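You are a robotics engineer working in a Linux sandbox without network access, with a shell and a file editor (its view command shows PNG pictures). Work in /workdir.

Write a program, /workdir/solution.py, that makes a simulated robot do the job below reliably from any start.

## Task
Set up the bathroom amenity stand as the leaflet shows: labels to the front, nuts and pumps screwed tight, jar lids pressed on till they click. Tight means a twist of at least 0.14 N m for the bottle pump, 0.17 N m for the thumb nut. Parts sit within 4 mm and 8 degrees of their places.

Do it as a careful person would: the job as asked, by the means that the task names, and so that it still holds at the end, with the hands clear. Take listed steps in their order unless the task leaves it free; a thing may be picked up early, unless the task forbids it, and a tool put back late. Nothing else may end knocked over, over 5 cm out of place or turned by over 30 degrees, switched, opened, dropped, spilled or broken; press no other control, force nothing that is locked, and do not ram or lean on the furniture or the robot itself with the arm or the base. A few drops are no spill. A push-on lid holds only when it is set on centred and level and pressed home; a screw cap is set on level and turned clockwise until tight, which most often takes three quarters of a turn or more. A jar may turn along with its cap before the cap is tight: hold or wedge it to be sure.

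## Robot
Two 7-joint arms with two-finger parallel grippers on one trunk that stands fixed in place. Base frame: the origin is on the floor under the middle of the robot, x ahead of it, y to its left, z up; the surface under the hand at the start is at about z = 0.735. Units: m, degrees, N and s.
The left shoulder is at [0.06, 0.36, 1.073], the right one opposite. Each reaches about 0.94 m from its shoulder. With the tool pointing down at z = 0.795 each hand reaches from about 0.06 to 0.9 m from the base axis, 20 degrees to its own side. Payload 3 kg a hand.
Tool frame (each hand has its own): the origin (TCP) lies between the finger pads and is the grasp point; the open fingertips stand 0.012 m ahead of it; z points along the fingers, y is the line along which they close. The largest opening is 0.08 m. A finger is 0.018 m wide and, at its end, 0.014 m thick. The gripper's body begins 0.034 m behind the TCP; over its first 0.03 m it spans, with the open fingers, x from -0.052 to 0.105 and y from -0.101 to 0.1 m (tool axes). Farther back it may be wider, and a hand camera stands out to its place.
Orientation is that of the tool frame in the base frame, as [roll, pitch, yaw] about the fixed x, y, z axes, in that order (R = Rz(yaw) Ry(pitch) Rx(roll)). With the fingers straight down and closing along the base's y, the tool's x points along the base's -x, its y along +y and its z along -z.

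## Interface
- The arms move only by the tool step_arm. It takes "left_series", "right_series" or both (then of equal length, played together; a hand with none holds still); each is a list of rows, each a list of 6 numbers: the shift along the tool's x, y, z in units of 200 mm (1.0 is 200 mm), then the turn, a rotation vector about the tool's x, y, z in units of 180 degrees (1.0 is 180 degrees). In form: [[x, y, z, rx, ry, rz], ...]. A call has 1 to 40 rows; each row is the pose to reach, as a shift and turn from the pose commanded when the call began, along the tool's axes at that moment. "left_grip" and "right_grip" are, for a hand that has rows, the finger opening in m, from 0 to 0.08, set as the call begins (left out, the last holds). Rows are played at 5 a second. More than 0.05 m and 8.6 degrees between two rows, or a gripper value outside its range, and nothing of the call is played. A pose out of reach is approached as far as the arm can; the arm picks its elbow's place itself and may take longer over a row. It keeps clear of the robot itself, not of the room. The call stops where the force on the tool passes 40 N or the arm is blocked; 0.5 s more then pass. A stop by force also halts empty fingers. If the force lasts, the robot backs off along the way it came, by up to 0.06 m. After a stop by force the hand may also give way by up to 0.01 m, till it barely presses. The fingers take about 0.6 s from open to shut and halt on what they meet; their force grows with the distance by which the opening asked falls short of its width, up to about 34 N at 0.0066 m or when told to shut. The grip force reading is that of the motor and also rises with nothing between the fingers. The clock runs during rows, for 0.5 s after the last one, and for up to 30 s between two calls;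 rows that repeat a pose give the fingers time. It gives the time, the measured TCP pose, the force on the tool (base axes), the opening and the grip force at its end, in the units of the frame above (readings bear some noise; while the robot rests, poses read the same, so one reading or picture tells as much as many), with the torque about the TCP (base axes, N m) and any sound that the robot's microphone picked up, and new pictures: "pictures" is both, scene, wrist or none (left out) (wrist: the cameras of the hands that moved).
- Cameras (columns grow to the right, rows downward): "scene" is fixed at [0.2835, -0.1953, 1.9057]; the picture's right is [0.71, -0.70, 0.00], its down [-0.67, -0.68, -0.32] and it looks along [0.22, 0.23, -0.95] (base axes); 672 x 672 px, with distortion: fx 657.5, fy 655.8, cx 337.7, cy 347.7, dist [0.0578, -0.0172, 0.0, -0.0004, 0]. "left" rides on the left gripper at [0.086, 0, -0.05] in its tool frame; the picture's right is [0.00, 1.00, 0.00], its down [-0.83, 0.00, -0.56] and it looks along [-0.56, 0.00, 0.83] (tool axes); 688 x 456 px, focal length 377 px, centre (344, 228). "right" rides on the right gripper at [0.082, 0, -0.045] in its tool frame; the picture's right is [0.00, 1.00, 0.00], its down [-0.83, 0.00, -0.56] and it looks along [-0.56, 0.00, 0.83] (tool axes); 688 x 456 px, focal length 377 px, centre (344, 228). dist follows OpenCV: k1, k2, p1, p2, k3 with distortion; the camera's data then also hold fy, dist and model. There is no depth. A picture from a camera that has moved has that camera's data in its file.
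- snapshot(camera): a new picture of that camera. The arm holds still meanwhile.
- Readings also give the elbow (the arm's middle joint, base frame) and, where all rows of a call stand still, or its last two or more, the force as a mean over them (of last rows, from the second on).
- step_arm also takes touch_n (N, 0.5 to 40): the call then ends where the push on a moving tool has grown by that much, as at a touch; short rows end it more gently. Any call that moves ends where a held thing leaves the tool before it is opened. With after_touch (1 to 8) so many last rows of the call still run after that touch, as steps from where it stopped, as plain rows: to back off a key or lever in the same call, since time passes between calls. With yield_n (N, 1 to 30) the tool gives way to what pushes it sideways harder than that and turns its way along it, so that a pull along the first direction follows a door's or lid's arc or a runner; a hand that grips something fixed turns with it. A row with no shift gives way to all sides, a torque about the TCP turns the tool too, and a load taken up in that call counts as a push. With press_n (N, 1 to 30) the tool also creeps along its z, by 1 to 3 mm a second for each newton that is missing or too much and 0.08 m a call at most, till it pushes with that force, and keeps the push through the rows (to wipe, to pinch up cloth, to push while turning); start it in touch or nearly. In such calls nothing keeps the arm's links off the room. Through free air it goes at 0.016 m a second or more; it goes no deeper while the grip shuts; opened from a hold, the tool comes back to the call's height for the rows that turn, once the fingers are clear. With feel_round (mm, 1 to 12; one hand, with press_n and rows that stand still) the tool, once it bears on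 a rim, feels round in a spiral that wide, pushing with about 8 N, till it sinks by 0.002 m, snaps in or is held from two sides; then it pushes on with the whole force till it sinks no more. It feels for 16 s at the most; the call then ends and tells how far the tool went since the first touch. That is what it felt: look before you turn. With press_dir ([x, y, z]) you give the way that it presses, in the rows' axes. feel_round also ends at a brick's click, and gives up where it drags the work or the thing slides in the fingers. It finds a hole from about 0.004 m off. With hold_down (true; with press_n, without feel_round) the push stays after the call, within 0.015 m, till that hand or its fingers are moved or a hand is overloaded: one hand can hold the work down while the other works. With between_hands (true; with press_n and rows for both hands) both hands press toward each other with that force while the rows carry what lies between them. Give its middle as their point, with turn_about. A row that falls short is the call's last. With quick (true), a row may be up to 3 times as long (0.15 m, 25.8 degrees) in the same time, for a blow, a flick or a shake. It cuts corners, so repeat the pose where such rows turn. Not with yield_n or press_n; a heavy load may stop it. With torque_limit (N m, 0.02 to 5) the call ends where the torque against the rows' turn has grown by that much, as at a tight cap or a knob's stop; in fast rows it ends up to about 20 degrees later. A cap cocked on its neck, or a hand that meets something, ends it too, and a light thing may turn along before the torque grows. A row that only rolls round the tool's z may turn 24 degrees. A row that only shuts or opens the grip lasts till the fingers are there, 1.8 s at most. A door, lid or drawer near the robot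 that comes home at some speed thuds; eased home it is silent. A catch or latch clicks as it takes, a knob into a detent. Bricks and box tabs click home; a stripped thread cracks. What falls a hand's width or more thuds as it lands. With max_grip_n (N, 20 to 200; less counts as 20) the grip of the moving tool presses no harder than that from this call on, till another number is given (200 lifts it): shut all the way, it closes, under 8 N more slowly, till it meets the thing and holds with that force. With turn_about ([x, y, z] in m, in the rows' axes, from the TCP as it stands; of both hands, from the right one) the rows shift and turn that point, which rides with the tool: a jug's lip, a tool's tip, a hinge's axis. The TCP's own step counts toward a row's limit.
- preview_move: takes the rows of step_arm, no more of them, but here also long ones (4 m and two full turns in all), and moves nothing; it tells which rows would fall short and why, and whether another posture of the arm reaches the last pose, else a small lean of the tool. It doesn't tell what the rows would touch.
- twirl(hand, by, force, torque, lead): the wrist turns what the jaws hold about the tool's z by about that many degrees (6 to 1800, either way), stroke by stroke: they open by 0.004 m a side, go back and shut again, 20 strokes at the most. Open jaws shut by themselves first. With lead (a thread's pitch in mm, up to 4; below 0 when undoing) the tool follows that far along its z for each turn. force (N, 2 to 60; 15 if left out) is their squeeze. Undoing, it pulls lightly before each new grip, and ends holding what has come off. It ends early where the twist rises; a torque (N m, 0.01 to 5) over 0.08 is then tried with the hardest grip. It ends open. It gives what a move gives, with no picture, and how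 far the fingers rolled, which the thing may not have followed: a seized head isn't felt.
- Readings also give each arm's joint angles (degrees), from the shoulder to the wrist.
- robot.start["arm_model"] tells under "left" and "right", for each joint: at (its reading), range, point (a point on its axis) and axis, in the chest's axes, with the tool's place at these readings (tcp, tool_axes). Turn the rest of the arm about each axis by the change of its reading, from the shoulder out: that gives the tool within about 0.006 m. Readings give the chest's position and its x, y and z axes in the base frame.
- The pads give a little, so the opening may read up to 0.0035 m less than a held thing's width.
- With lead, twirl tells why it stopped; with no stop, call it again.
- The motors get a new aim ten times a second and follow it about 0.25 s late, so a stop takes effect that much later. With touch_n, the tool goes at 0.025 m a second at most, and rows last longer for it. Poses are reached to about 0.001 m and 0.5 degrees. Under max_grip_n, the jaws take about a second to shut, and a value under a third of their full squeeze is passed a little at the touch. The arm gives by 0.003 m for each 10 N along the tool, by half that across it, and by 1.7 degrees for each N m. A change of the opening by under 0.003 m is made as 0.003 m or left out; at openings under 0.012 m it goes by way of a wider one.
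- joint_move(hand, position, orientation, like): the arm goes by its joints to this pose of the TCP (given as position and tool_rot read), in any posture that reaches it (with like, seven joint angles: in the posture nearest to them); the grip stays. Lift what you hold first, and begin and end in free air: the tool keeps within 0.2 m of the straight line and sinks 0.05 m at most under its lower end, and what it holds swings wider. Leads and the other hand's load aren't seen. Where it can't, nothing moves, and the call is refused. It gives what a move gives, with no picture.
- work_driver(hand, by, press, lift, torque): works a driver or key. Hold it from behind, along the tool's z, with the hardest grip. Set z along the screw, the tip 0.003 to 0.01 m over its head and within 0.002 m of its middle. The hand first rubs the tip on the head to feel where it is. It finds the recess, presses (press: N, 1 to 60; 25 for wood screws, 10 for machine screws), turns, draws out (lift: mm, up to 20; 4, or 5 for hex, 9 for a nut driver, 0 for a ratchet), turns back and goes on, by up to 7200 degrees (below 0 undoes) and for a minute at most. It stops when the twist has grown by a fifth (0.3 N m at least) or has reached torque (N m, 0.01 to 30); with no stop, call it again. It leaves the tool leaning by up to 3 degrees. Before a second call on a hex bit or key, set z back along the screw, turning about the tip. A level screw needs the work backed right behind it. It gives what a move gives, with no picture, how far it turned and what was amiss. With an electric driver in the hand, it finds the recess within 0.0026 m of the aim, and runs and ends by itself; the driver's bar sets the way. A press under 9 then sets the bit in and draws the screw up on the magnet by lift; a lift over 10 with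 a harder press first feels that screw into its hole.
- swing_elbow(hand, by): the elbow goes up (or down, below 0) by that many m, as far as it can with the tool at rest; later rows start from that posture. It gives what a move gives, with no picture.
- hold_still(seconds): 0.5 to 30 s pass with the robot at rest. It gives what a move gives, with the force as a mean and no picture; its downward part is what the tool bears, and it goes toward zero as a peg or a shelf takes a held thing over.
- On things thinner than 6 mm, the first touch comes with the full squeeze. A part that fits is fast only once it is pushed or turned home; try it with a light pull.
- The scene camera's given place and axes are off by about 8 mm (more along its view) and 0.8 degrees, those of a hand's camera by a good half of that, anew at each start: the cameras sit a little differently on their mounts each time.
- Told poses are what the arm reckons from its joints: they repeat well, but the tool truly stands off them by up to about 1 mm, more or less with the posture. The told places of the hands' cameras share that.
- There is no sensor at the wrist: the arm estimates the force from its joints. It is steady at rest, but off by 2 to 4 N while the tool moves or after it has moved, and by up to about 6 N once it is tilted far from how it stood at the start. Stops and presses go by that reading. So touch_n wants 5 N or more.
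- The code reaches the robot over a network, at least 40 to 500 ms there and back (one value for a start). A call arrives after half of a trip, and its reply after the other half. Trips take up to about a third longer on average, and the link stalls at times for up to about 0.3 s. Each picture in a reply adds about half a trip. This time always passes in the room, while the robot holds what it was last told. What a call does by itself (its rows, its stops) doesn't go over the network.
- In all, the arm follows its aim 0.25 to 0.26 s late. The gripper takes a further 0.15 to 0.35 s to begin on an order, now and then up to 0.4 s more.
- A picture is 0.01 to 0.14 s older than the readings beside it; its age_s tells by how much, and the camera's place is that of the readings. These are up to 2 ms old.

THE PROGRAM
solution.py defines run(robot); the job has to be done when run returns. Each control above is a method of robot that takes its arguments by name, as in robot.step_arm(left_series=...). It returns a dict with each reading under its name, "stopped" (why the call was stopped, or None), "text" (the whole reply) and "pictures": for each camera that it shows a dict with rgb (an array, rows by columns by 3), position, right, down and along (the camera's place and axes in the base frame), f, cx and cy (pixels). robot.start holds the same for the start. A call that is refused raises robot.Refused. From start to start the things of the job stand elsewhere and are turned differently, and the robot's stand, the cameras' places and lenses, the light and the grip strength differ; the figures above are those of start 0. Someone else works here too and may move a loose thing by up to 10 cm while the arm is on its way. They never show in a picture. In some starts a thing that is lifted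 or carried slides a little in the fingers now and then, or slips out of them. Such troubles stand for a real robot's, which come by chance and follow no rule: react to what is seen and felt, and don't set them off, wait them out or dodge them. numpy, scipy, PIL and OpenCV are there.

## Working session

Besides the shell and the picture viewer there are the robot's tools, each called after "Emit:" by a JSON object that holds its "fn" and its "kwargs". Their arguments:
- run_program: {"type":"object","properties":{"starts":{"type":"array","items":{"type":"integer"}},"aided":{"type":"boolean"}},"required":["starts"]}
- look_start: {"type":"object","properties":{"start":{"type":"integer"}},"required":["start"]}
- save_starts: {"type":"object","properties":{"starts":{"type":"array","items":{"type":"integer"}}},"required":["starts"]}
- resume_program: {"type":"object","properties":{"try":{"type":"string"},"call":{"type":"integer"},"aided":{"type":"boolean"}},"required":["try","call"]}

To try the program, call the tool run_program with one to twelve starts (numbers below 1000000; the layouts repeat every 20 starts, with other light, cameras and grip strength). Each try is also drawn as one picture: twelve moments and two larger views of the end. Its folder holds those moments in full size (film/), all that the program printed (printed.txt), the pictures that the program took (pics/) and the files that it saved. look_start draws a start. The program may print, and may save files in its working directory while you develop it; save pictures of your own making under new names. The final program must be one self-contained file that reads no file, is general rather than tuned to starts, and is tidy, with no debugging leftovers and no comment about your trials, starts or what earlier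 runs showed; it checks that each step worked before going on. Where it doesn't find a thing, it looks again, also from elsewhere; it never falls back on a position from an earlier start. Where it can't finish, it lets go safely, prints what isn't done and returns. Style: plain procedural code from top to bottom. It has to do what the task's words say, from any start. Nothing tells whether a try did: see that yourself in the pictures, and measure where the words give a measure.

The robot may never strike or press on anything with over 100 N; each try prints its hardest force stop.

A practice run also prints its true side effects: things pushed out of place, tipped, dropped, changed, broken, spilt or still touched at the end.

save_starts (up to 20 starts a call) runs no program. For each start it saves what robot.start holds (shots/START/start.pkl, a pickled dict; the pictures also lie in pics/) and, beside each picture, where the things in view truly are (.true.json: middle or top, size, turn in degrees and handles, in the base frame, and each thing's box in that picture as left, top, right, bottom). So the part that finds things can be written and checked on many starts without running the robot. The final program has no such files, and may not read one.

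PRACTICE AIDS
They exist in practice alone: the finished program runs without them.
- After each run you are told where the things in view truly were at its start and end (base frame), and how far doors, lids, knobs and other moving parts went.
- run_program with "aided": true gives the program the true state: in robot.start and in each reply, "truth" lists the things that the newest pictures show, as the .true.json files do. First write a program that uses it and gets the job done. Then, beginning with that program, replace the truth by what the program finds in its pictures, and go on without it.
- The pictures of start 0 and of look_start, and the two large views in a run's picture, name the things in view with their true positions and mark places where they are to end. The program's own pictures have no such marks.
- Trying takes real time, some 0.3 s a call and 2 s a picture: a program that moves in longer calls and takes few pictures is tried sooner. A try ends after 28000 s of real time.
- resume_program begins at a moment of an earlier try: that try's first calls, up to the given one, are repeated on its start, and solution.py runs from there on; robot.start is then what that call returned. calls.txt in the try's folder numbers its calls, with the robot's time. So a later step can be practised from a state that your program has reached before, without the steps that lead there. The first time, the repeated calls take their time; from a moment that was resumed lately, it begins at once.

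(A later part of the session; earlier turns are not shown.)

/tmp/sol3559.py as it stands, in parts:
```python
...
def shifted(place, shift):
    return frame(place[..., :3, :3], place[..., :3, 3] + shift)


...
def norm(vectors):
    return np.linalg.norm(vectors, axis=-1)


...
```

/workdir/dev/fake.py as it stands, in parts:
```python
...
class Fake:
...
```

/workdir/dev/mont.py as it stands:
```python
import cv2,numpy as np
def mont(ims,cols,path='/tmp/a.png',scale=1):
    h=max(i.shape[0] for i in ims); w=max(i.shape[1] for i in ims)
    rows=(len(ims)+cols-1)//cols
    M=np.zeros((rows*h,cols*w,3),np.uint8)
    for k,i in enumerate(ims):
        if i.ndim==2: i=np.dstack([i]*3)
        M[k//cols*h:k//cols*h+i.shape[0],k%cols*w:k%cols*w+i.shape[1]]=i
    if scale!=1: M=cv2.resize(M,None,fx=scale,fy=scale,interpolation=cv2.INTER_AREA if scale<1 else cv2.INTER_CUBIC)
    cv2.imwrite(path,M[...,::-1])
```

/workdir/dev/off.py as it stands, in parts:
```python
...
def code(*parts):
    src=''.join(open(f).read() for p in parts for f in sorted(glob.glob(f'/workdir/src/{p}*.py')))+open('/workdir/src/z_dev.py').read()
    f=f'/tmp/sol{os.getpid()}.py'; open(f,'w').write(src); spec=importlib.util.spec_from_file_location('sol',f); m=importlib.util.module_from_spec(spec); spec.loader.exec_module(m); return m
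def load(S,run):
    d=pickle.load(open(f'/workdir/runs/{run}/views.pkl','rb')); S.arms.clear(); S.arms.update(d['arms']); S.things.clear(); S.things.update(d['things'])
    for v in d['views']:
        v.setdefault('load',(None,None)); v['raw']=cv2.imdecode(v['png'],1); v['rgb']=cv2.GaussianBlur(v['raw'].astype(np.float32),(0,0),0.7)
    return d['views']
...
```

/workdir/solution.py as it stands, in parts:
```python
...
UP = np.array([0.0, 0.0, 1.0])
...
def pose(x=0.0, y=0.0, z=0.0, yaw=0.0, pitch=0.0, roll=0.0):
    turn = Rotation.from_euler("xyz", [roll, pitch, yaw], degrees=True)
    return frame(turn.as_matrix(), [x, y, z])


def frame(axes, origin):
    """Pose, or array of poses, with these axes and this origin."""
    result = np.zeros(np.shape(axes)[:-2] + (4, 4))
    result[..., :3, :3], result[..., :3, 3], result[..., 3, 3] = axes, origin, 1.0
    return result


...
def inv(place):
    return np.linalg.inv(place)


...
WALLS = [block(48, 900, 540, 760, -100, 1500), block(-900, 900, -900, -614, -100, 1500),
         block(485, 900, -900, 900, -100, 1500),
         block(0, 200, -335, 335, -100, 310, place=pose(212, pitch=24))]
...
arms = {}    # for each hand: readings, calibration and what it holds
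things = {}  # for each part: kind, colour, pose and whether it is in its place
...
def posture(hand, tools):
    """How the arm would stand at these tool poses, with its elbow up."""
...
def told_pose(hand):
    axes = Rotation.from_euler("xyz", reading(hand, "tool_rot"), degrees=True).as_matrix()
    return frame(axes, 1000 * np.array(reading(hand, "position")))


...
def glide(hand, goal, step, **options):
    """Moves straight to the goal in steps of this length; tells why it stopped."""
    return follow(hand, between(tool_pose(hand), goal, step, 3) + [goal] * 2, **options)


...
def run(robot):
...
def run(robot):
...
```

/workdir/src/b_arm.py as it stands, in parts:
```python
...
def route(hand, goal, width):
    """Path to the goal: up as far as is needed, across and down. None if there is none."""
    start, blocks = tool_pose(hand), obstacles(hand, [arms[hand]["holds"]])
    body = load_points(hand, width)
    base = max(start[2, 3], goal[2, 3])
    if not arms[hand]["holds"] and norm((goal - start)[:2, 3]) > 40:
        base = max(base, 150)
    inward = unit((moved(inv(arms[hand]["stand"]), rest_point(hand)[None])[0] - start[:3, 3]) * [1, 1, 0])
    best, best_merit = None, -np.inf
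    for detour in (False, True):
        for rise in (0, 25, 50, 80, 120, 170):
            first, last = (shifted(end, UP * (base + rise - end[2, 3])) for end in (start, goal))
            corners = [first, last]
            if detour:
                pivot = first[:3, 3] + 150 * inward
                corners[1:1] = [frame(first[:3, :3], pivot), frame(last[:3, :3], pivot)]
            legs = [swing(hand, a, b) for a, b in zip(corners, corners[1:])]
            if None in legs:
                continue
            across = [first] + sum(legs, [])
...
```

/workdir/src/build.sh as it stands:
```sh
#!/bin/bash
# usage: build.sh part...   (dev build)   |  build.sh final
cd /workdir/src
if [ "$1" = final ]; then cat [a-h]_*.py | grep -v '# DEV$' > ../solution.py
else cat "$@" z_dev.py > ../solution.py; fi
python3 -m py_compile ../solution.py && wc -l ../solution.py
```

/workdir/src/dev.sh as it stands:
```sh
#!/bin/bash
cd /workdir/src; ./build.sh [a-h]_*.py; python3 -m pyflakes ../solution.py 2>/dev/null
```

```bash
cd /workdir/dev; cat > names.py <<'EOF'
import ast,builtins,symtable,sys
src=open('/workdir/solution.py').read(); top=symtable.symtable(src,'s','exec')
defined={s.get_name() for s in top.get_symbols() if s.is_assigned() or s.is_imported() or s.is_namespace()}|set(dir(builtins)); used=set()
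def walk(t):
    for s in t.get_symbols():
        if s.is_referenced() and (s.is_global() or t is top):
            used.add(s.get_name())
            if s.get_name() not in defined: print('undefined',s.get_name(),'in',t.get_name())
        if t is not top and t.get_type()=='function' and s.is_local() and s.get_name() in defined-set(dir(builtins)): print('shadow',s.get_name(),'in',t.get_name())
        if t is not top and t.get_type()=='function' and s.is_local() and not s.is_referenced() and s.get_name()!='_' and not any(s.get_name() in [x.get_name() for x in c.get_symbols()] for c in t.get_children()): print('unused',s.get_name(),'in',t.get_name())
    for c in t.get_children(): walk(c)
walk(top); print('never used:',sorted(defined-set(dir(builtins))-used))
EOF
cat > t_flow.py <<'EOF'
"""whole job on a kinematic stand-in with perfect vision"""
from off import *
import time,copy
from fake import Fake
def flow(s,verbose=False):
    S=code(*'abcdefgh'); A,T,wall=pickle.load(open(f'/workdir/dev/world{s}.pkl','rb')); W={n:t['pose'] for n,t in T.items()}; out=[]; R=Fake(s); st=dict(width=None,turn=0)
    def log(*a):
        if verbose or a[0] in('TROUBLE','GAVE UP') or (a[0]=='plan' and (a[3]=='relay' or a[4]>3.5)) or 'Traceback' in str(a[0]): out.append(' '.join(f'{x:.1f}' if isinstance(x,float) else str(x) for x in (a[1:5] if a[0]=='plan' else a)))
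    S.log=log; S.log_call=S.log_view=S.save_state=S.dump=lambda *a:None
    def find_stand():
        for h in A: S.arms[h]['stand']=A[h]['stand']
        S.WALLS[3]=wall; return 'left'
    S.find_stand=find_stand; S.measure_stand=lambda h:[]; S.feel_height=S.find_leaflet=lambda *a:None
    def take_view(h):
        t=S.told_pose(h); return dict(hand=h,tool=t,told=t@S.pose(*S.LENS),id=0)
    S.take_view=take_view
    def stock(v,w=None):
        for n,t in S.things.items():
            if t['pose'] is None: t['pose']=W[n]
    S.take_stock=stock; S.search=lambda n,v,near,h:(1.,h[0]); S.face_label=lambda n,p,v:(p,True); S.fit_pose=lambda n,p,*a:p; S.agreement=lambda *a:(1.,1.); S.stand_as_seen=lambda v:np.eye(4)
    g0=S.grasp
    def grasp(n,m,f=200): st.update(width=m['width'],turn=0); g0(n,m,f)
    S.grasp=grasp; S.lower=lambda h,g,d,b:S.glide(h,g,6) or 0
    s0=R.step_arm
    def step(**k):
        h='left' if 'left_series' in k else 'right'; r=s0(**k)
        if k.get(h+'_grip')==0: r[h+'_gripper_width']=(st['width'] or 0)/1000
        q=list(r[h+'_joint angles']); q[6]=float(S.posture(h,S.inv(S.arms[h]['stand'])@S.frame(S.Rotation.from_euler('xyz',r[h+'_tool_rot'],degrees=True).as_matrix(),1000*np.array(r[h+'_position'])))['roll'])*(1 if h=='left' else -1); r[h+'_joint angles']=q
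        if 'press_n' in k: r['text']='heard: snap'
        if k.get('touch_n')==7: r['stopped']='touch'
        return r
    R.step_arm=step; t0=time.time(); S.print=lambda *a:out.append(' '.join(map(str,a))); S.run(R)
    print(s,A['left']['stand'][:2,3].round(),f'cpu {time.time()-t0:.0f} sim {R.t:.0f}:',('\n' if verbose else '; ').join(out),flush=True)
if __name__=='__main__':
    for s in sys.argv[1:]: flow(int(s.rstrip('v')),s.endswith('v'))
EOF
python3 names.py; (OMP_NUM_THREADS=1 timeout 500 python3 t_flow.py 1 11 > /tmp/d1.txt 2>&1 &  OMP_NUM_THREADS=1 timeout 500 python3 t_flow.py 0 5 > /tmp/d2.txt 2>&1; wait); cat /tmp/d1.txt /tmp/d2.txt
```

```text
shadow x in pose
shadow y in pose
shadow z in pose
shadow yaw in pose
shadow roll in pose
shadow z in ring
shadow x in ring
shadow y in ring
shadow x in rod
shadow y in rod
shadow x in distances
shadow y in distances
shadow z in distances
unused spacing in shell
unused width in grips
unused yaws in grips
unused leans in grips
unused cost in grips
unused backs in grips
shadow yaw in grips
shadow roll in posture
unused place in blocks_of
unused without in part_blocks
unused .0 in genexpr
unused sink in roll
shadow yaw in between
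shadow rise in route
unused .0 in genexpr
unused .0 in genexpr
unused .0 in genexpr
unused .0 in genexpr
unused .0 in genexpr
unused half in screens
shadow yaw in viewpoints
unused screen in look
shadow around in look
unused around in look
shadow yaw in spot_stand
shadow x in spot_stand
unused x in spot_stand
shadow y in spot_stand
unused y in spot_stand
unused a in spot_stand
unused b in spot_stand
shadow x in stand_edges
shadow y in stand_edges
unused steps in stand_edges
unused .0 in genexpr
unused place in misses
unused mount in misses
shadow x in balance_white
shadow y in balance_white
shadow x in find_stand
shadow y in find_stand
shadow x in measure_stand
shadow y in measure_stand
shadow yaw in measure_stand
shadow rise in feel_height
shadow yaw in find_leaflet
shadow y in find_leaflet
shadow z in find_leaflet
unused total in colour_map
shadow run in outline
unused white in agreement
unused .0 in genexpr
unused name in support
unused place in support
shadow rest in levelled
unused .0 in genexpr
unused centred in colour_poses
unused round_thing in colour_poses
shadow yaw in colour_poses
shadow rest in colour_poses
unused .0 in genexpr
shadow lowest in cover
shadow around in merit
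unused .0 in genexpr
unused .0 in genexpr
unused above in room_cost
shadow rise in room_cost
unused .0 in genexpr
shadow x in squeeze
unused x in squeeze
shadow y in squeeze
unused y in squeeze
shadow z in squeeze
unused z in squeeze
unused blocks in wants
unused body in wants
unused prices in best_move
shadow put in best_move
unused .0 in genexpr
unused seat in seats
shadow yaw in seats
shadow x in free_places
shadow y in free_places
shadow yaw in free_places
shadow x in sweep
shadow y in sweep
unused without in take_stock
unused .0 in genexpr
unused .0 in genexpr
unused .0 in genexpr
shadow rise in pick
unused usual in tighten
shadow yaw in press
unused others in set_aside
shadow yaw in set_aside
unused .0 in genexpr
shadow yaw in genexpr
shadow x in log
never used: ['STUD', 'run']
1 [ 686. -171.] cpu 42 sim 1587: locking bar right relay 2.0; TROUBLE right thumb nut no free way for the right hand; TROUBLE right thumb nut no free way for the right hand; TROUBLE right thumb nut no free way for the right hand; TROUBLE right thumb nut no free way for the right hand; TROUBLE right thumb nut no free way for the right hand; TROUBLE right thumb nut no free way for the right hand; TROUBLE right thumb nut no free way for the right hand; TROUBLE right thumb nut no free way for the right hand; TROUBLE right thumb nut no free way for the right hand; right thumb nut left relay 0.0; GAVE UP right thumb nut the right thumb nut can't be brought into its place; gave up right thumb nut the right thumb nut can't be brought into its place; body lotion pump left final 4.4; soap right final 3.8; soap right final 3.8; soap right final 3.8; soap right final 3.8; soap right final 3.8; soap right final 3.8; soap right final 3.8; soap right final 3.8; soap right final 3.8; GAVE UP soap the soap can't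 be brought into its place; gave up soap the soap can't be brought into its place; Not done: right thumb nut, soap
11 [ 588. -170.] cpu 82 sim 1663: locking bar right relay 1.7; right mug right relay 0.9; right mug right relay 4.6; soap right final 4.0; soap right final 4.0; soap right final 4.0; soap right final 4.0; soap right final 4.0; soap right final 4.0; soap right final 4.0; soap right final 4.0; soap right final 4.0; GAVE UP soap the soap can't be brought into its place; gave up soap the soap can't be brought into its place; Not done: soap
0 [588. -20.] cpu 57 sim 1642: locking bar right relay 0.3; shampoo bottle left relay 4.4; soap dish left relay 1.0; soap right final 3.8; soap right final 3.8; soap right final 3.8; soap right final 3.8; soap right final 3.8; soap right final 3.8; soap right final 3.8; soap right final 3.8; soap right final 3.8; GAVE UP soap the soap can't be brought into its place; gave up soap the soap can't be brought into its place; Not done: soap
5 [587. -70.] cpu 125 sim 1715: locking bar right relay 0.2; shampoo bottle left relay 1.4; shampoo bottle right final 5.6; right mug right relay 1.3; right mug right relay 4.6; soap dish left relay 0.2; soap right final 3.8; soap right final 3.8; soap right final 3.8; soap right final 3.8; soap right final 3.8; soap right final 3.8; soap right final 3.8; soap right final 3.8; soap right final 3.8; GAVE UP soap the soap can't be brought into its place; gave up soap the soap can't be brought into its place; Not done: soap
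```

```bash
cd /workdir/dev; sed -i "s/^    S.grasp=grasp;/    r0=S.release\n    def release(h,w):\n        n=S.arms[h]['holds']; v=r0(h,w)\n        if n=='soap' and S.things[n]['pose'][2,3]>20: S.things[n]['pose'][2,3]=20\n        return v\n    S.release=release\n    S.grasp=grasp;/" t_flow.py; OMP_NUM_THREADS=1 python3 t_flow.py 1v | grep -A12 "===== right thumb" | cut -c1-250
```

```text
===== right thumb nut 420.2
located right thumb nut 1.0 True 2 [-56.16 344.98   9.31   0.    -0.    11.92] views [0, 0]
offset right thumb nut 430.0 -96.7 0.0
right thumb nut right final 0.5
TROUBLE right thumb nut no free way for the right hand
located right thumb nut 1.0 True 2 [-56.16 344.98   9.31   0.    -0.    11.92] views [0, 0]
offset right thumb nut 430.0 -96.7 0.0
right thumb nut right final 0.5
TROUBLE right thumb nut no free way for the right hand
located right thumb nut 1.0 True 2 [-56.16 344.98   9.31   0.    -0.    11.92] views [0, 0]
offset right thumb nut 430.0 -96.7 0.0
right thumb nut right final 0.5
TROUBLE right thumb nut no free way for the right hand
```

```bash
cd /workdir/src; python3 - <<'EOF'
p='b_arm.py'; s=open(p).read()
s=s.replace('''    base = max(start[2, 3], goal[2, 3])
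    if not arms[hand]["holds"] and norm((goal - start)[:2, 3]) > 40:
        base = max(base, 150)
''','''    base = max(min(start[2, 3], 170), goal[2, 3])
    if not arms[hand]["holds"] and norm((goal - start)[:2, 3]) > 40:
        base = max(base, 150)
''')
s=s.replace('''            first, last = (shifted(end, UP * (base + rise - end[2, 3])) for end in (start, goal))''','''            first, last = (shifted(end, UP * max(base + rise - end[2, 3], 0)) for end in (start, goal))''')
open(p,'w').write(s)
EOF
./dev.sh; cd ../dev; (OMP_NUM_THREADS=1 timeout 500 python3 t_flow.py 1 > /tmp/d1.txt 2>&1 &  OMP_NUM_THREADS=1 timeout 500 python3 t_flow.py 19 > /tmp/d2.txt 2>&1; wait); cat /tmp/d1.txt /tmp/d2.txt
```

```text
1849 ../solution.py
1 [ 686. -171.] cpu 29 sim 1360: locking bar right relay 2.0; body lotion pump left final 4.4; The stand is set up.
19 [635. -20.] cpu 22 sim 1337: locking bar right relay 2.5; The stand is set up.
```

Emit:
{"fn": "run_program", "kwargs": {"starts": [114,101,100,105,111]}}

```text
start 114: the program ran to its end; ended at 1148 s after 456 calls; force stops 0; side effects: bath gel pump is still touched; picture: runs/010_start114/film.png
truly, at the start (base frame, m): tooth mug middle [0.697, -0.307, 0.783], turned -87.0 degrees; tooth mug middle [0.746, -0.416, 0.783], turned 173.0 degrees; cotton bud jar middle [0.622, -0.325, 0.77], turned -90.0 degrees; cotton pad jar middle [0.622, -0.403, 0.77], turned -90.0 degrees; soap dish middle [0.538, 0.176, 0.756], turned 81.0 degrees; small sign middle [0.62, -0.475, 0.781], turned 0.0 degrees; shampoo bottle middle [0.636, 0.347, 0.795], turned -53.0 degrees; shower gel bottle middle [0.661, 0.242, 0.795], turned -60.0 degrees; body lotion bottle middle [0.632, 0.172, 0.795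], turned -90.0 degrees; locking bar middle [0.74, -0.07, 0.76], turned -90.0 degrees; soap bar middle [0.517, -0.496, 0.757], turned -55.0 degrees; bottle pump middle [0.725, 0.315, 0.807], turned -90.0 degrees; bottle pump middle [0.725, 0.253, 0.807], turned -90.0 degrees; bottle pump middle [0.725, 0.191, 0.807], turned -90.0 degrees; thumb nut middle [0.541, 0.322, 0.752], turned 110.0 degrees; thumb nut middle [0.53, 0.275, 0.752], turned -90.0 degrees
truly, at the end (base frame, m): tooth mug middle [0.697, -0.307, 0.783], turned -87.0 degrees; tooth mug middle [0.746, -0.416, 0.783], turned 173.0 degrees; cotton bud jar middle [0.622, -0.325, 0.77], turned -90.0 degrees; cotton pad jar middle [0.622, -0.403, 0.77], turned -90.0 degrees; soap dish middle [0.538, 0.176, 0.756], turned 81.0 degrees; small sign middle [0.62, -0.475, 0.781], turned 0.0 degrees; shampoo bottle middle [0.636, 0.347, 0.795], turned -53.0 degrees; shower gel bottle middle [0.409, 0.339, 1.004], turned 14.0 degrees; body lotion bottle middle [0.47, 0.355, 0.982], turned 15.0 degrees; locking bar middle [0.421, 0.34, 1.035], turned 15.0 degrees; soap bar middle [0.517, -0.496, 0.757], turned -55.0 degrees; bottle pump middle [0.793, -0.05, 0.748], turned 177.0 degrees; bottle pump middle [0.417, 0.334, 1.024], turned 11.0 degrees; bottle pump middle [0.725, 0.191, 0.807], turned -90.0 degrees; thumb nut middle [0.53, 0.368, 1.009], turned 65.0 degrees; jar lid middle [0.517, -0.3, 0.753], turned 32.0 degrees
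gave up shampoo bottle the shampoo bottle can't be brought into its place
gave up shampoo pump the shampoo pump can't be brought into its place
gave up shower gel pump the shower gel pump can't be brought into its place
Stopped: the shower gel pump can't be brought into its place
Not done: shampoo bottle, shampoo pump, shower gel pump, body lotion pump, sign, blue jar, pink jar, blue jar's lid, pink jar's lid, right mug, left mug, soap dish, soap

start 101: the program ran to its end; ended at 23 s after 7 calls; force stops 0; side effects: none; picture: runs/010_start101/film.png
truly, at the start (base frame, m): tooth mug middle [0.804, -0.436, 0.783], turned -109.0 degrees; tooth mug middle [0.847, -0.526, 0.783], turned 139.0 degrees; cotton bud jar middle [0.722, -0.425, 0.77], turned -90.0 degrees; cotton pad jar middle [0.722, -0.503, 0.77], turned -90.0 degrees; soap dish middle [0.577, 0.09, 0.756], turned -106.0 degrees; small sign middle [0.72, -0.575, 0.781], turned 0.0 degrees; shampoo bottle middle [0.733, 0.25, 0.795], turned 140.0 degrees; shower gel bottle middle [0.732, 0.146, 0.795], turned -90.0 degrees; body lotion bottle middle [0.732, 0.072, 0.795], turned -90.0 degrees; locking bar middle [0.84, -0.17, 0.76], turned -90.0 degrees; soap bar middle [0.605, -0.569, 0.757], turned -12.0 degrees; bottle pump middle [0.825, 0.215, 0.807], turned -90.0 degrees; bottle pump middle [0.825, 0.153, 0.807], turned -90.0 degrees; bottle pump middle [0.825, 0.091, 0.807], turned -90.0 degrees; thumb nut middle [0.637, 0.248, 0.752], turned 50.0 degrees; thumb nut middle [0.63, 0.175, 0.752], turned -90.0 degrees
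truly, at the end (base frame, m): tooth mug middle [0.804, -0.436, 0.783], turned -109.0 degrees; tooth mug middle [0.847, -0.526, 0.783], turned 139.0 degrees; cotton bud jar middle [0.722, -0.425, 0.77], turned -90.0 degrees; cotton pad jar middle [0.722, -0.503, 0.77], turned -90.0 degrees; soap dish middle [0.577, 0.09, 0.756], turned -106.0 degrees; small sign middle [0.72, -0.575, 0.781], turned 0.0 degrees; shampoo bottle middle [0.733, 0.25, 0.795], turned 140.0 degrees; shower gel bottle middle [0.732, 0.146, 0.795], turned -90.0 degrees; body lotion bottle middle [0.732, 0.072, 0.795], turned -90.0 degrees; locking bar middle [0.84, -0.17, 0.76], turned -90.0 degrees; soap bar middle [0.605, -0.569, 0.757], turned -12.0 degrees; bottle pump middle [0.825, 0.091, 0.807], turned -90.0 degrees; thumb nut middle [0.637, 0.248, 0.752], turned 50.0 degrees; thumb nut middle [0.63, 0.175, 0.752], turned -90.0 degrees; jar lid middle [0.625, -0.415, 0.753], turned -90.0 degrees; jar lid middle [0.625, -0.49, 0.753], turned -90.0 degrees
Stopped: no free way for the left hand
Not done: shampoo bottle, shower gel bottle, body lotion bottle, locking bar, left thumb nut, right thumb nut, shampoo pump, shower gel pump, body lotion pump, sign, blue jar, pink jar, blue jar's lid, pink jar's lid, right mug, left mug, soap dish, soap

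start 100: the program ran to its end; ended at 234 s after 106 calls; force stops 0; side effects: none; picture: runs/010_start100/film.png
truly, at the start (base frame, m): tooth mug middle [0.724, -0.26, 0.783], turned 33.0 degrees; tooth mug middle [0.731, -0.362, 0.783], turned -169.0 degrees; cotton bud jar middle [0.622, -0.275, 0.77], turned -90.0 degrees; cotton pad jar middle [0.622, -0.353, 0.77], turned -90.0 degrees; soap dish middle [0.429, 0.22, 0.752], turned 155.0 degrees; small sign middle [0.62, -0.425, 0.781], turned 0.0 degrees; shampoo bottle middle [0.771, 0.441, 0.79], turned 147.0 degrees; shower gel bottle middle [0.592, 0.34, 0.795], turned -126.0 degrees; body lotion bottle middle [0.578, 0.245, 0.795], turned -76.0 degrees; locking bar middle [0.74, -0.02, 0.76], turned -90.0 degrees; soap bar middle [0.52, -0.466, 0.753], turned -8.0 degrees; bottle pump middle [0.725, 0.365, 0.807], turned -90.0 degrees; bottle pump middle [0.725, 0.303, 0.807], turned -90.0 degrees; bottle pump middle [0.725, 0.241, 0.807], turned -90.0 degrees; thumb nut middle [0.53, 0.38, 0.752], turned -90.0 degrees; thumb nut middle [0.53, 0.325, 0.752], turned -90.0 degrees
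truly, at the end (base frame, m): tooth mug middle [0.724, -0.26, 0.783], turned 33.0 degrees; tooth mug middle [0.731, -0.362, 0.783], turned -169.0 degrees; cotton bud jar middle [0.622, -0.275, 0.77], turned -90.0 degrees; cotton pad jar middle [0.622, -0.353, 0.77], turned -90.0 degrees; soap dish middle [0.429, 0.22, 0.752], turned 155.0 degrees; small sign middle [0.62, -0.425, 0.781], turned 0.0 degrees; shampoo bottle middle [0.771, 0.441, 0.79], turned 147.0 degrees; shower gel bottle middle [0.592, 0.34, 0.795], turned -126.0 degrees; body lotion bottle middle [0.578, 0.245, 0.795], turned -76.0 degrees; locking bar middle [0.74, -0.02, 0.76], turned -90.0 degrees; soap bar middle [0.52, -0.466, 0.753], turned -8.0 degrees; bottle pump middle [0.725, 0.365, 0.807], turned -90.0 degrees; bottle pump middle [0.725, 0.303, 0.807], turned -90.0 degrees; bottle pump middle [0.725, 0.241, 0.807], turned -90.0 degrees; thumb nut middle [0.53, 0.38, 0.752], turned -90.0 degrees; thumb nut middle [0.53, 0.325, 0.752], turned -90.0 degrees
gave up locking bar the locking bar can't be brought into its place
gave up shampoo bottle the shampoo bottle can't be brought into its place
gave up shower gel bottle the shower gel bottle can't be brought into its place
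Stopped: the shower gel bottle can't be brought into its place
8, in run
    rest(hand)
    ~~~~^^^^^^
  File "solution.py", line 510, in rest
    go(hand, inv(arms[hand]["stand"]) @ pose(*rest_point(hand)) @ DOWN)
    ~~^^^^^^^^^^^^^^^^^^^^^^^^^^^^^^^^^^^^^^^^^^^^^^^^^^^^^^^^^^^^^^^^^
  File "solution.py", line 506, in go
    raise RuntimeError(f"the {hand} hand didn't arrive: {stopped}")
RuntimeError: the right hand didn't arrive: stopped in row 2 (right hand): the arm was blocked (forearm on something outside); the commanded pose is now the measured one

start 105: the program ran to its end; ended at 2316 s after 841 calls; force stops 0; side effects: none; picture: runs/010_start105/film.png
truly, at the start (base frame, m): tooth mug middle [0.736, -0.356, 0.783], turned -104.0 degrees; tooth mug middle [0.843, -0.438, 0.762], turned -73.0 degrees; cotton bud jar middle [0.622, -0.325, 0.77], turned -90.0 degrees; cotton pad jar middle [0.622, -0.403, 0.77], turned -90.0 degrees; soap dish middle [0.53, 0.195, 0.756], turned -90.0 degrees; small sign middle [0.62, -0.475, 0.781], turned 0.0 degrees; shampoo bottle middle [0.61, 0.44, 0.757], turned 0.0 degrees; shower gel bottle middle [0.613, 0.305, 0.795], turned 99.0 degrees; body lotion bottle middle [0.616, 0.238, 0.795], turned 9.0 degrees; locking bar middle [0.74, -0.07, 0.76], turned -90.0 degrees; soap bar middle [0.47, -0.491, 0.757], turned -118.0 degrees; bottle pump middle [0.725, 0.315, 0.807], turned -90.0 degrees; bottle pump middle [0.725, 0.253, 0.807], turned -90.0 degrees; bottle pump middle [0.725, 0.191, 0.807], turned -90.0 degrees; thumb nut middle [0.544, 0.327, 0.752], turned 8.0 degrees; thumb nut middle [0.53, 0.275, 0.752], turned -90.0 degrees
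truly, at the end (base frame, m): tooth mug middle [0.736, -0.357, 0.783], turned -104.0 degrees; tooth mug middle [0.843, -0.438, 0.762], turned -73.0 degrees; cotton bud jar middle [0.622, -0.326, 0.77], turned -90.0 degrees; cotton pad jar middle [0.622, -0.404, 0.77], turned -90.0 degrees; soap dish middle [0.53, 0.194, 0.756], turned -90.0 degrees; small sign middle [0.62, -0.476, 0.781], turned 0.0 degrees; shampoo bottle middle [0.638, 0.015, 0.803], turned -89.0 degrees; shower gel bottle middle [0.639, -0.05, 0.803], turned -89.0 degrees; body lotion bottle middle [0.641, -0.115, 0.803], turned -89.0 degrees; locking bar middle [0.743, -0.096, 0.76], turned -73.0 degrees; soap bar middle [0.47, -0.492, 0.757], turned -118.0 degrees; bottle pump middle [0.725, 0.314, 0.807], turned -90.0 degrees; bottle pump middle [0.725, 0.252, 0.807], turned -90.0 degrees; bottle pump middle [0.725, 0.19, 0.807], turned -90.0 degrees; thumb nut middle [0.638, 0.065, 0.849], turned -111.0 degrees; thumb nut middle [0.641, -0.165, 0.85], turned -111.0 degrees
gave up locking bar the locking bar can't be brought into its place
gave up locking bar the locking bar can't be brought into its place
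gave up right thumb nut the right thumb nut can't be brought into its place
Stopped: the right thumb nut can't be brought into its place
Not done: locking bar, right thumb nut, shampoo pump, shower gel pump, body lotion pump, sign, blue jar, pink jar, blue jar's lid, pink jar's lid, right mug, left mug, soap dish, soap

start 111: the program ran to its end; ended at 30 s after 9 calls; force stops 0; side effects: none; picture: runs/010_start111/film.png
truly, at the start (base frame, m): tooth mug middle [0.707, -0.437, 0.783], turned -6.0 degrees; tooth mug middle [0.687, -0.672, 0.762], turned 162.0 degrees; cotton bud jar middle [0.622, -0.425, 0.77], turned -90.0 degrees; cotton pad jar middle [0.622, -0.503, 0.77], turned -90.0 degrees; soap dish middle [0.434, 0.082, 0.752], turned -163.0 degrees; small sign middle [0.62, -0.575, 0.781], turned 0.0 degrees; shampoo bottle middle [0.622, 0.25, 0.795], turned 25.0 degrees; shower gel bottle middle [0.657, 0.147, 0.795], turned -19.0 degrees; body lotion bottle middle [0.602, 0.061, 0.795], turned 148.0 degrees; locking bar middle [0.74, -0.17, 0.76], turned -90.0 degrees; soap bar middle [0.495, -0.616, 0.754], turned -77.0 degrees; bottle pump middle [0.725, 0.215, 0.807], turned -90.0 degrees; bottle pump middle [0.725, 0.153, 0.807], turned -90.0 degrees; bottle pump middle [0.725, 0.091, 0.807], turned -90.0 degrees; thumb nut middle [0.53, 0.23, 0.752], turned -90.0 degrees; thumb nut middle [0.53, 0.175, 0.752], turned -90.0 degrees
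truly, at the end (base frame, m): tooth mug middle [0.707, -0.437, 0.783], turned -6.0 degrees; tooth mug middle [0.687, -0.672, 0.762], turned 162.0 degrees; cotton bud jar middle [0.622, -0.425, 0.77], turned -90.0 degrees; cotton pad jar middle [0.622, -0.503, 0.77], turned -90.0 degrees; soap dish middle [0.434, 0.082, 0.752], turned -163.0 degrees; small sign middle [0.62, -0.575, 0.781], turned 0.0 degrees; shower gel bottle middle [0.657, 0.147, 0.795], turned -19.0 degrees; body lotion bottle middle [0.602, 0.061, 0.795], turned 148.0 degrees; locking bar middle [0.74, -0.17, 0.76], turned -90.0 degrees; soap bar middle [0.495, -0.616, 0.754], turned -77.0 degrees; bottle pump middle [0.725, 0.215, 0.807], turned -90.0 degrees; bottle pump middle [0.725, 0.153, 0.807], turned -90.0 degrees; bottle pump middle [0.725, 0.091, 0.807], turned -90.0 degrees; jar lid middle [0.525, -0.415, 0.753], turned -90.0 degrees; jar lid middle [0.525, -0.49, 0.753], turned -90.0 degrees; amenity stand base middle [0.585, -0.17, 0.797], turned -90.0 degrees
Stopped: no free way for the left hand
Not done: shampoo bottle, shower gel bottle, body lotion bottle, locking bar, left thumb nut, right thumb nut, shampoo pump, shower gel pump, body lotion pump, sign, blue jar, pink jar, blue jar's lid, pink jar's lid, right mug, left mug, soap dish, soap
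```

```bash
cd /workdir/runs; cut -c1-260 010_start114/log.txt | grep -v "^  c" | head -70
```

```text
stand contrast 0.571 [576. -66. 735.   0.   0.   0.]
calibrated left [585.48 -70.54 735.    -0.01  -0.05  -0.  ] [-1.57 -0.28  8.63  0.03  0.19  0.13] 0.232
gain [1.19 1.21 1.19]
height -0.084
calibrated right [584.85 -69.8  735.    -0.03  -0.     0.01] [ 3.88 -1.1   3.98  0.33 -0.19  0.22] 0.154
gain [1.   0.98 0.93]
height -0.308
leaflet 0.308 [232.    10.     0.     1.57  29.97  -5.86]
stock shampoo bottle 0.914 [ 50.15 417.33   8.91   0.01  -0.    36.52]
stock shower gel bottle 0.831 [ 74.76 311.86   8.71  -0.01   0.    29.73]
stock body lotion bottle 0.941 [ 46.03 241.95   9.07   0.01   0.01  -0.05]
stock left thumb nut 0.969 [-56.08 345.17   8.4   -0.    -0.    13.05]
stock right thumb nut 0.847 [-45.18 392.27   8.62   0.     0.     8.46]
stock shampoo pump 0.873 [144.04 385.27  89.45   0.    -0.     2.23]
stock shower gel pump 0.767 [144.05 323.18  89.48   0.    -0.01   4.22]
stock body lotion pump 0.77 [143.95 261.16  89.57  -0.    -0.     8.54]
stock sign 0.988 [  34.01 -404.84    8.74    0.      0.     90.39]
stock blue jar 0.805 [  36.19 -255.03    8.89   -0.     -0.     18.75]
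stock pink jar 0.886 [  36.05 -332.91    8.91    0.      0.      8.35]
stock blue jar's lid 0.843 [ -69.   -229.73    8.92   -0.      0.    -14.42]
stock pink jar's lid 0.852 [ -61.2  -319.91    8.65   -0.      0.     -1.59]
stock soap 0.955 [ -69.18 -425.91    8.82    0.      0.     34.93]
stock locking bar 0.877 [154.15  -0.03  20.    -0.    -0.     0.05]
stock right mug 0.996 [ 111.12 -236.93    8.96    0.     -0.    -20.94]
stock left mug 0.946 [ 159.95 -345.86    8.93    0.      0.      4.57]
stock soap dish 0.828 [-48.37 245.56   8.63  -0.     0.    -9.03]
located locking bar 0.893 True 2 [154.46   0.01  20.53   0.     0.     0.02] views [23, 24]
plan locking bar right relay 0.96 grip [ 0.   0.  13.7  0.   0.  90. ] 38 56 56 to [-170.     70.63    0.      0.      0.      0.  ]
before grasp locking bar 0.759 0.783 [-0.1  -0.   -0.03] [-0.06  0.23  0.37] view 25
in hand locking bar 0.487 0.487 [ 0.47  0.49  0.1  -0.03  1.06  0.1 ] view 26
lowered locking bar 0.431
located locking bar 0.846 True 2 [-170.06   71.2    -0.16   -0.01    0.     -0.02] views [27, 28]
===== shampoo bottle 185.7
TROUBLE shampoo bottle the right hand didn't arrive: stopped in row 13 (right hand): the arm was blocked (forearm on something outside); the commanded pose is now the measured one
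TROUBLE shampoo bottle the right hand didn't arrive: stopped in row 2 (right hand): the arm was blocked (forearm on something outside); the commanded pose is now the measured one
TROUBLE shampoo bottle the right hand didn't arrive: stopped in row 2 (right hand): the arm was blocked; the commanded pose is now the measured one
TROUBLE shampoo bottle the right hand didn't arrive: stopped in row 2 (right hand): the arm was blocked (forearm on something outside); the commanded pose is now the measured one
TROUBLE shampoo bottle the right hand didn't arrive: stopped in row 2 (right hand): the arm was blocked (forearm on something outside); the commanded pose is now the measured one
TROUBLE shampoo bottle the right hand didn't arrive: stopped in row 2 (right hand): the arm was blocked (forearm on something outside); the commanded pose is now the measured one
TROUBLE shampoo bottle the right hand didn't arrive: stopped in row 2 (right hand): the arm was blocked (forearm on something outside); the commanded pose is now the measured one
TROUBLE shampoo bottle the right hand didn't arrive: stopped in row 2 (right hand): the arm was blocked; the commanded pose is now the measured one
TROUBLE shampoo bottle the right hand didn't arrive: stopped in row 2 (right hand): the arm was blocked (forearm on something outside); the commanded pose is now the measured one
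TROUBLE shampoo bottle the right hand didn't arrive: stopped in row 2 (right hand): the arm was blocked (forearm on something outside); the commanded pose is now the measured one
GAVE UP shampoo bottle the shampoo bottle can't be brought into its place
===== shower gel bottle 219.2
TROUBLE shower gel bottle the right hand didn't arrive: stopped in row 2 (right hand): the arm was blocked; the commanded pose is now the measured one
TROUBLE shower gel bottle the right hand didn't arrive: stopped in row 2 (right hand): the arm was blocked (forearm on something outside); the commanded pose is now the measured one
TROUBLE shower gel bottle the right hand didn't arrive: stopped in row 2 (right hand): the arm was blocked; the commanded pose is now the measured one
TROUBLE shower gel bottle the right hand didn't arrive: stopped in row 2 (right hand): the arm was blocked (forearm on something outside); the commanded pose is now the measured one
TROUBLE shower gel bottle the right hand didn't arrive: stopped in row 2 (right hand): the arm was blocked (forearm on something outside); the commanded pose is now the measured one
TROUBLE shower gel bottle the right hand didn't arrive: stopped in row 2 (right hand): the arm was blocked; the commanded pose is now the measured one
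label shower gel bottle [ 0.7  -0.51  0.   -1.27]
located shower gel bottle 0.957 True 2 [ 75.09 312.02   8.83   0.     0.    29.9 ] views [29, 30]
offset shower gel bottle 271.689 -8.066 29.904
plan shower gel bottle left final 0.0 grip [ 0.  0. 95.  0.  0.  0.] 21.4 39.4 39.4 to [45.  42.  16.9  0.   0.   0. ]
before grasp shower gel bottle 0.864 1.0 [0.13 0.   0.37] [ 0.18  0.04 -0.04] view 31
in hand shower gel bottle 0.878 0.878 [ 0.39 -0.13  0.41  0.04 -0.16  0.11] view 32
stand seen [-0.12 -0.12 -0.15  0.02 -0.03  0.02] 91 0.23
lowered shower gel bottle 0.273
label shower gel bottle [ 0.7   0.    0.   -1.19]
located shower gel bottle 0.899 True 2 [44.53 42.09 16.27 -0.    0.   -1.02] views [33, 34]
offset shower gel bottle 0.476 -0.632 1.016
===== body lotion bottle 274.2
label body lotion bottle [ 1.86 -0.82  0.   -1.2 ]
located body lotion bottle 1.0 True 2 [ 46.04 242.06   8.89   0.     0.    -0.04] views [35, 36]
offset body lotion bottle 265.062 -8.006 0.043
plan body lotion bottle left final 0.0 grip [   0.    0.   95.   -0.   -0. -120.] 21.4 39.4 39.4 to [ 45.  -23.   16.9   0.    0.    0. ]
before grasp body lotion bottle 0.935 1.0 [-0.03  0.01 -0.08] [-0.03 -0.05 -0.03] view 37
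in hand body lotion bottle 0.842 0.842 [ 0.5  -0.34  0.22 -0.36 -0.3  -0.66] view 38
stand seen [-0.14  0.02  0.08 -0.04  0.02  0.  ] 88 0.19
```

View /workdir/runs/010_start114/film.png

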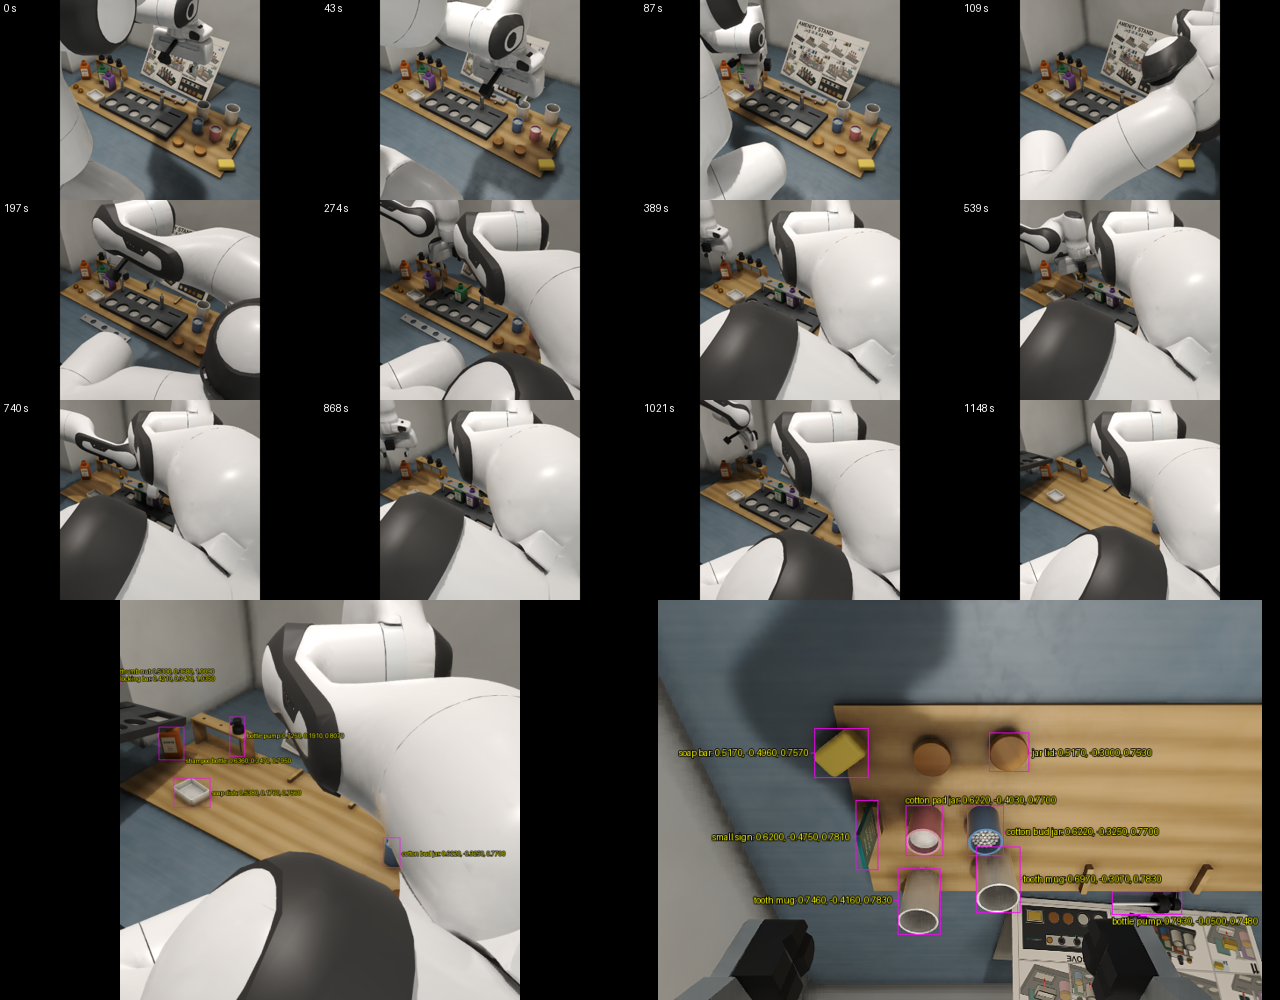

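```bash
cd /workdir/runs; grep -n -B7 -A3 -m1 "TROUBLE" 010_start114/log.txt | cut -c1-250; echo; grep -n -B5 -A2 -m1 "TROUBLE" 010_start100/log.txt | cut -c1-250; echo; tail -5 010_start101/log.txt | cut -c1-200; tail -4 010_start111/log.txt | cut -c1-200
```

```text
80-lowered locking bar 0.431
81-  c50 r t179.2 n1 w56  [-169.1   71.4   14.2] [ 0.01  0.02 -1.  ] W 56.5 F [0.4, 0.2, 0.3] q [153, -73, -113, 126, -89, 60, 6] model 15 46  
82-  c51 r t181.4 n8 wNone  [-169.7   71.5   74.3] [ 0.01  0.01 -1.  ] W 56.5 F [1.5, -0.7, -0.5] q [150, -68, -106, 129, -82, 64, 4] model 22 45  
83-  c52 r t185.7 n18 w80  [-217.5   71.1  152.9] [-0.  0. -1.] W 80.0 F [1.8, -0.2, -1.0] q [145, -53, -96, 137, -66, 60, 93] model 32 -50  
84-located locking bar 0.846 True 2 [-170.06   71.2    -0.16   -0.01    0.     -0.02] views [27, 28]
85-===== shampoo bottle 185.7
86-  c53 r t190.0 n17 wNone  [-180.  -123.7  328.3] [-0.  0. -1.] W 80.0 F [-0.1, -0.9, 0.8] q [102, -69, -60, 144, -54, 90, 71] model 60 -25 stopped in row 13 (right hand): the arm was blocked (forearm on something outside); the commanded pose is no
87:TROUBLE shampoo bottle the right hand didn't arrive: stopped in row 13 (right hand): the arm was blocked (forearm on something outside); the commanded pose is now the measured one
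88-  c54 r t191.2 n3 wNone  [-180.  -123.8  328.3] [-0.  0. -1.] W 80.0 F [-0.1, -1.1, 0.7] q [102, -69, -60, 144, -54, 90, 71] model 60 -25  
89-  c55 r t193.5 n6 wNone  [-178.8 -131.6  329.2] [ 0. -0. -1.] W 80.0 F [-1.7, 1.0, -0.9] q [101, -69, -60, 144, -54, 90, 69] model 60 -24 stopped in row 2 (right hand): the arm was blocked (forearm on something outside); the commanded pose is now 
90-TROUBLE shampoo bottle the right hand didn't arrive: stopped in row 2 (right hand): the arm was blocked (forearm on something outside); the commanded pose is now the measured one

62-stock locking bar 0.905 [153.96   0.    20.36   0.    -0.    -0.01]
63-stock right mug 1.002 [ 138.23 -239.95    8.31   -0.     -0.    -14.85]
64-stock left mug 0.842 [ 145.27 -341.87    8.53    0.01    0.      8.49]
65-stock soap dish 0.704 [-156.02  240.13    5.23   -3.91   -5.18   64.87]
66-  c39 r t148.9 n6 w80  [164.  -43.7 209.2] [ 0.  0. -1.] W 79.6 F [-0.9, -0.3, 0.3] q [163, -80, -93, 66, -80, 91, 103] model 64 -77  ['right hand out of reach, approached as far as the arm can: row 2 (row 2: joint 1 at its end (1 is at the should
67:TROUBLE locking bar the right hand didn't arrive: None
68-  c40 r t150.2 n3 wNone  [164.  -43.8 209.3] [ 0.    0.01 -1.  ] W 79.6 F [-1.0, -0.4, 0.2] q [163, -80, -93, 66, -80, 91, 103] model 64 -76  
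69-  c41 r t151.5 n11 wNone {'touch_n': 20} [165.  -44.8 221. ] [-0.  0. -1.] W 79.6 F [0.1, -1.2, -1.0] q [164, -79, -92, 65, -79, 92, 102] model 66 -76  ['right hand out of reach, approached as far as the arm can: row 3 (row 3: joint 1 at its end (

  c4 l t11.7 n8 w80  [-60.6 110.7 204.9] [-0. -0. -1.] W 80.1 F [1.6, 1.7, -0.5] q [30, 35, 9, 89, -6, 57, 81] model 57 77  
  c5 l t14.8 n10 w80  [  0.8  89.8 205.6] [-0.  0. -1.] W 80.1 F [0.3, 2.9, -0.3] q [24, 50, 18, 65, -14, 68, 20] model 67 13  
  c6 l t17.9 n10 w80  [-80.2  19.6 204.6] [ 0.01  0.   -1.  ] W 80.1 F [0.8, -0.5, -0.1] q [24, 47, 28, 73, -23, 65, -29] model 63 -40  
  c7 l t23.1 n20 wNone  [-249.9  534.8  326.9] [-0.   -0.01 -1.  ] W 80.1 F [0.8, 1.3, 1.3] q [-12, -32, 11, 150, 7, 61, -6] model 61 0  
real 16.806 cpu 2.256
  c7 l t23.0 n22 w80  [  0.2 -40.5 204.3] [-0.  0. -1.] W 79.9 F [-2.1, -1.3, -0.5] q [30, 56, 32, 58, -27, 73, -93] model 70 -104  
  c8 l t28.6 n23 wNone  [-145.8  501.6  325.6] [ 0.   -0.01 -1.  ] W 79.9 F [1.3, -0.7, 0.6] q [-12, -30, 15, 149, 10, 60, -12] model 60 -4  
  c9 l t30.2 n4 wNone  [-153.1  529.5  328.4] [-0.    0.01 -1.  ] W 79.9 F [1.0, 0.0, 0.0] q [-15, -32, 15, 150, 8, 61, -7] model 61 0  
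real 21.79 cpu 2.521
```

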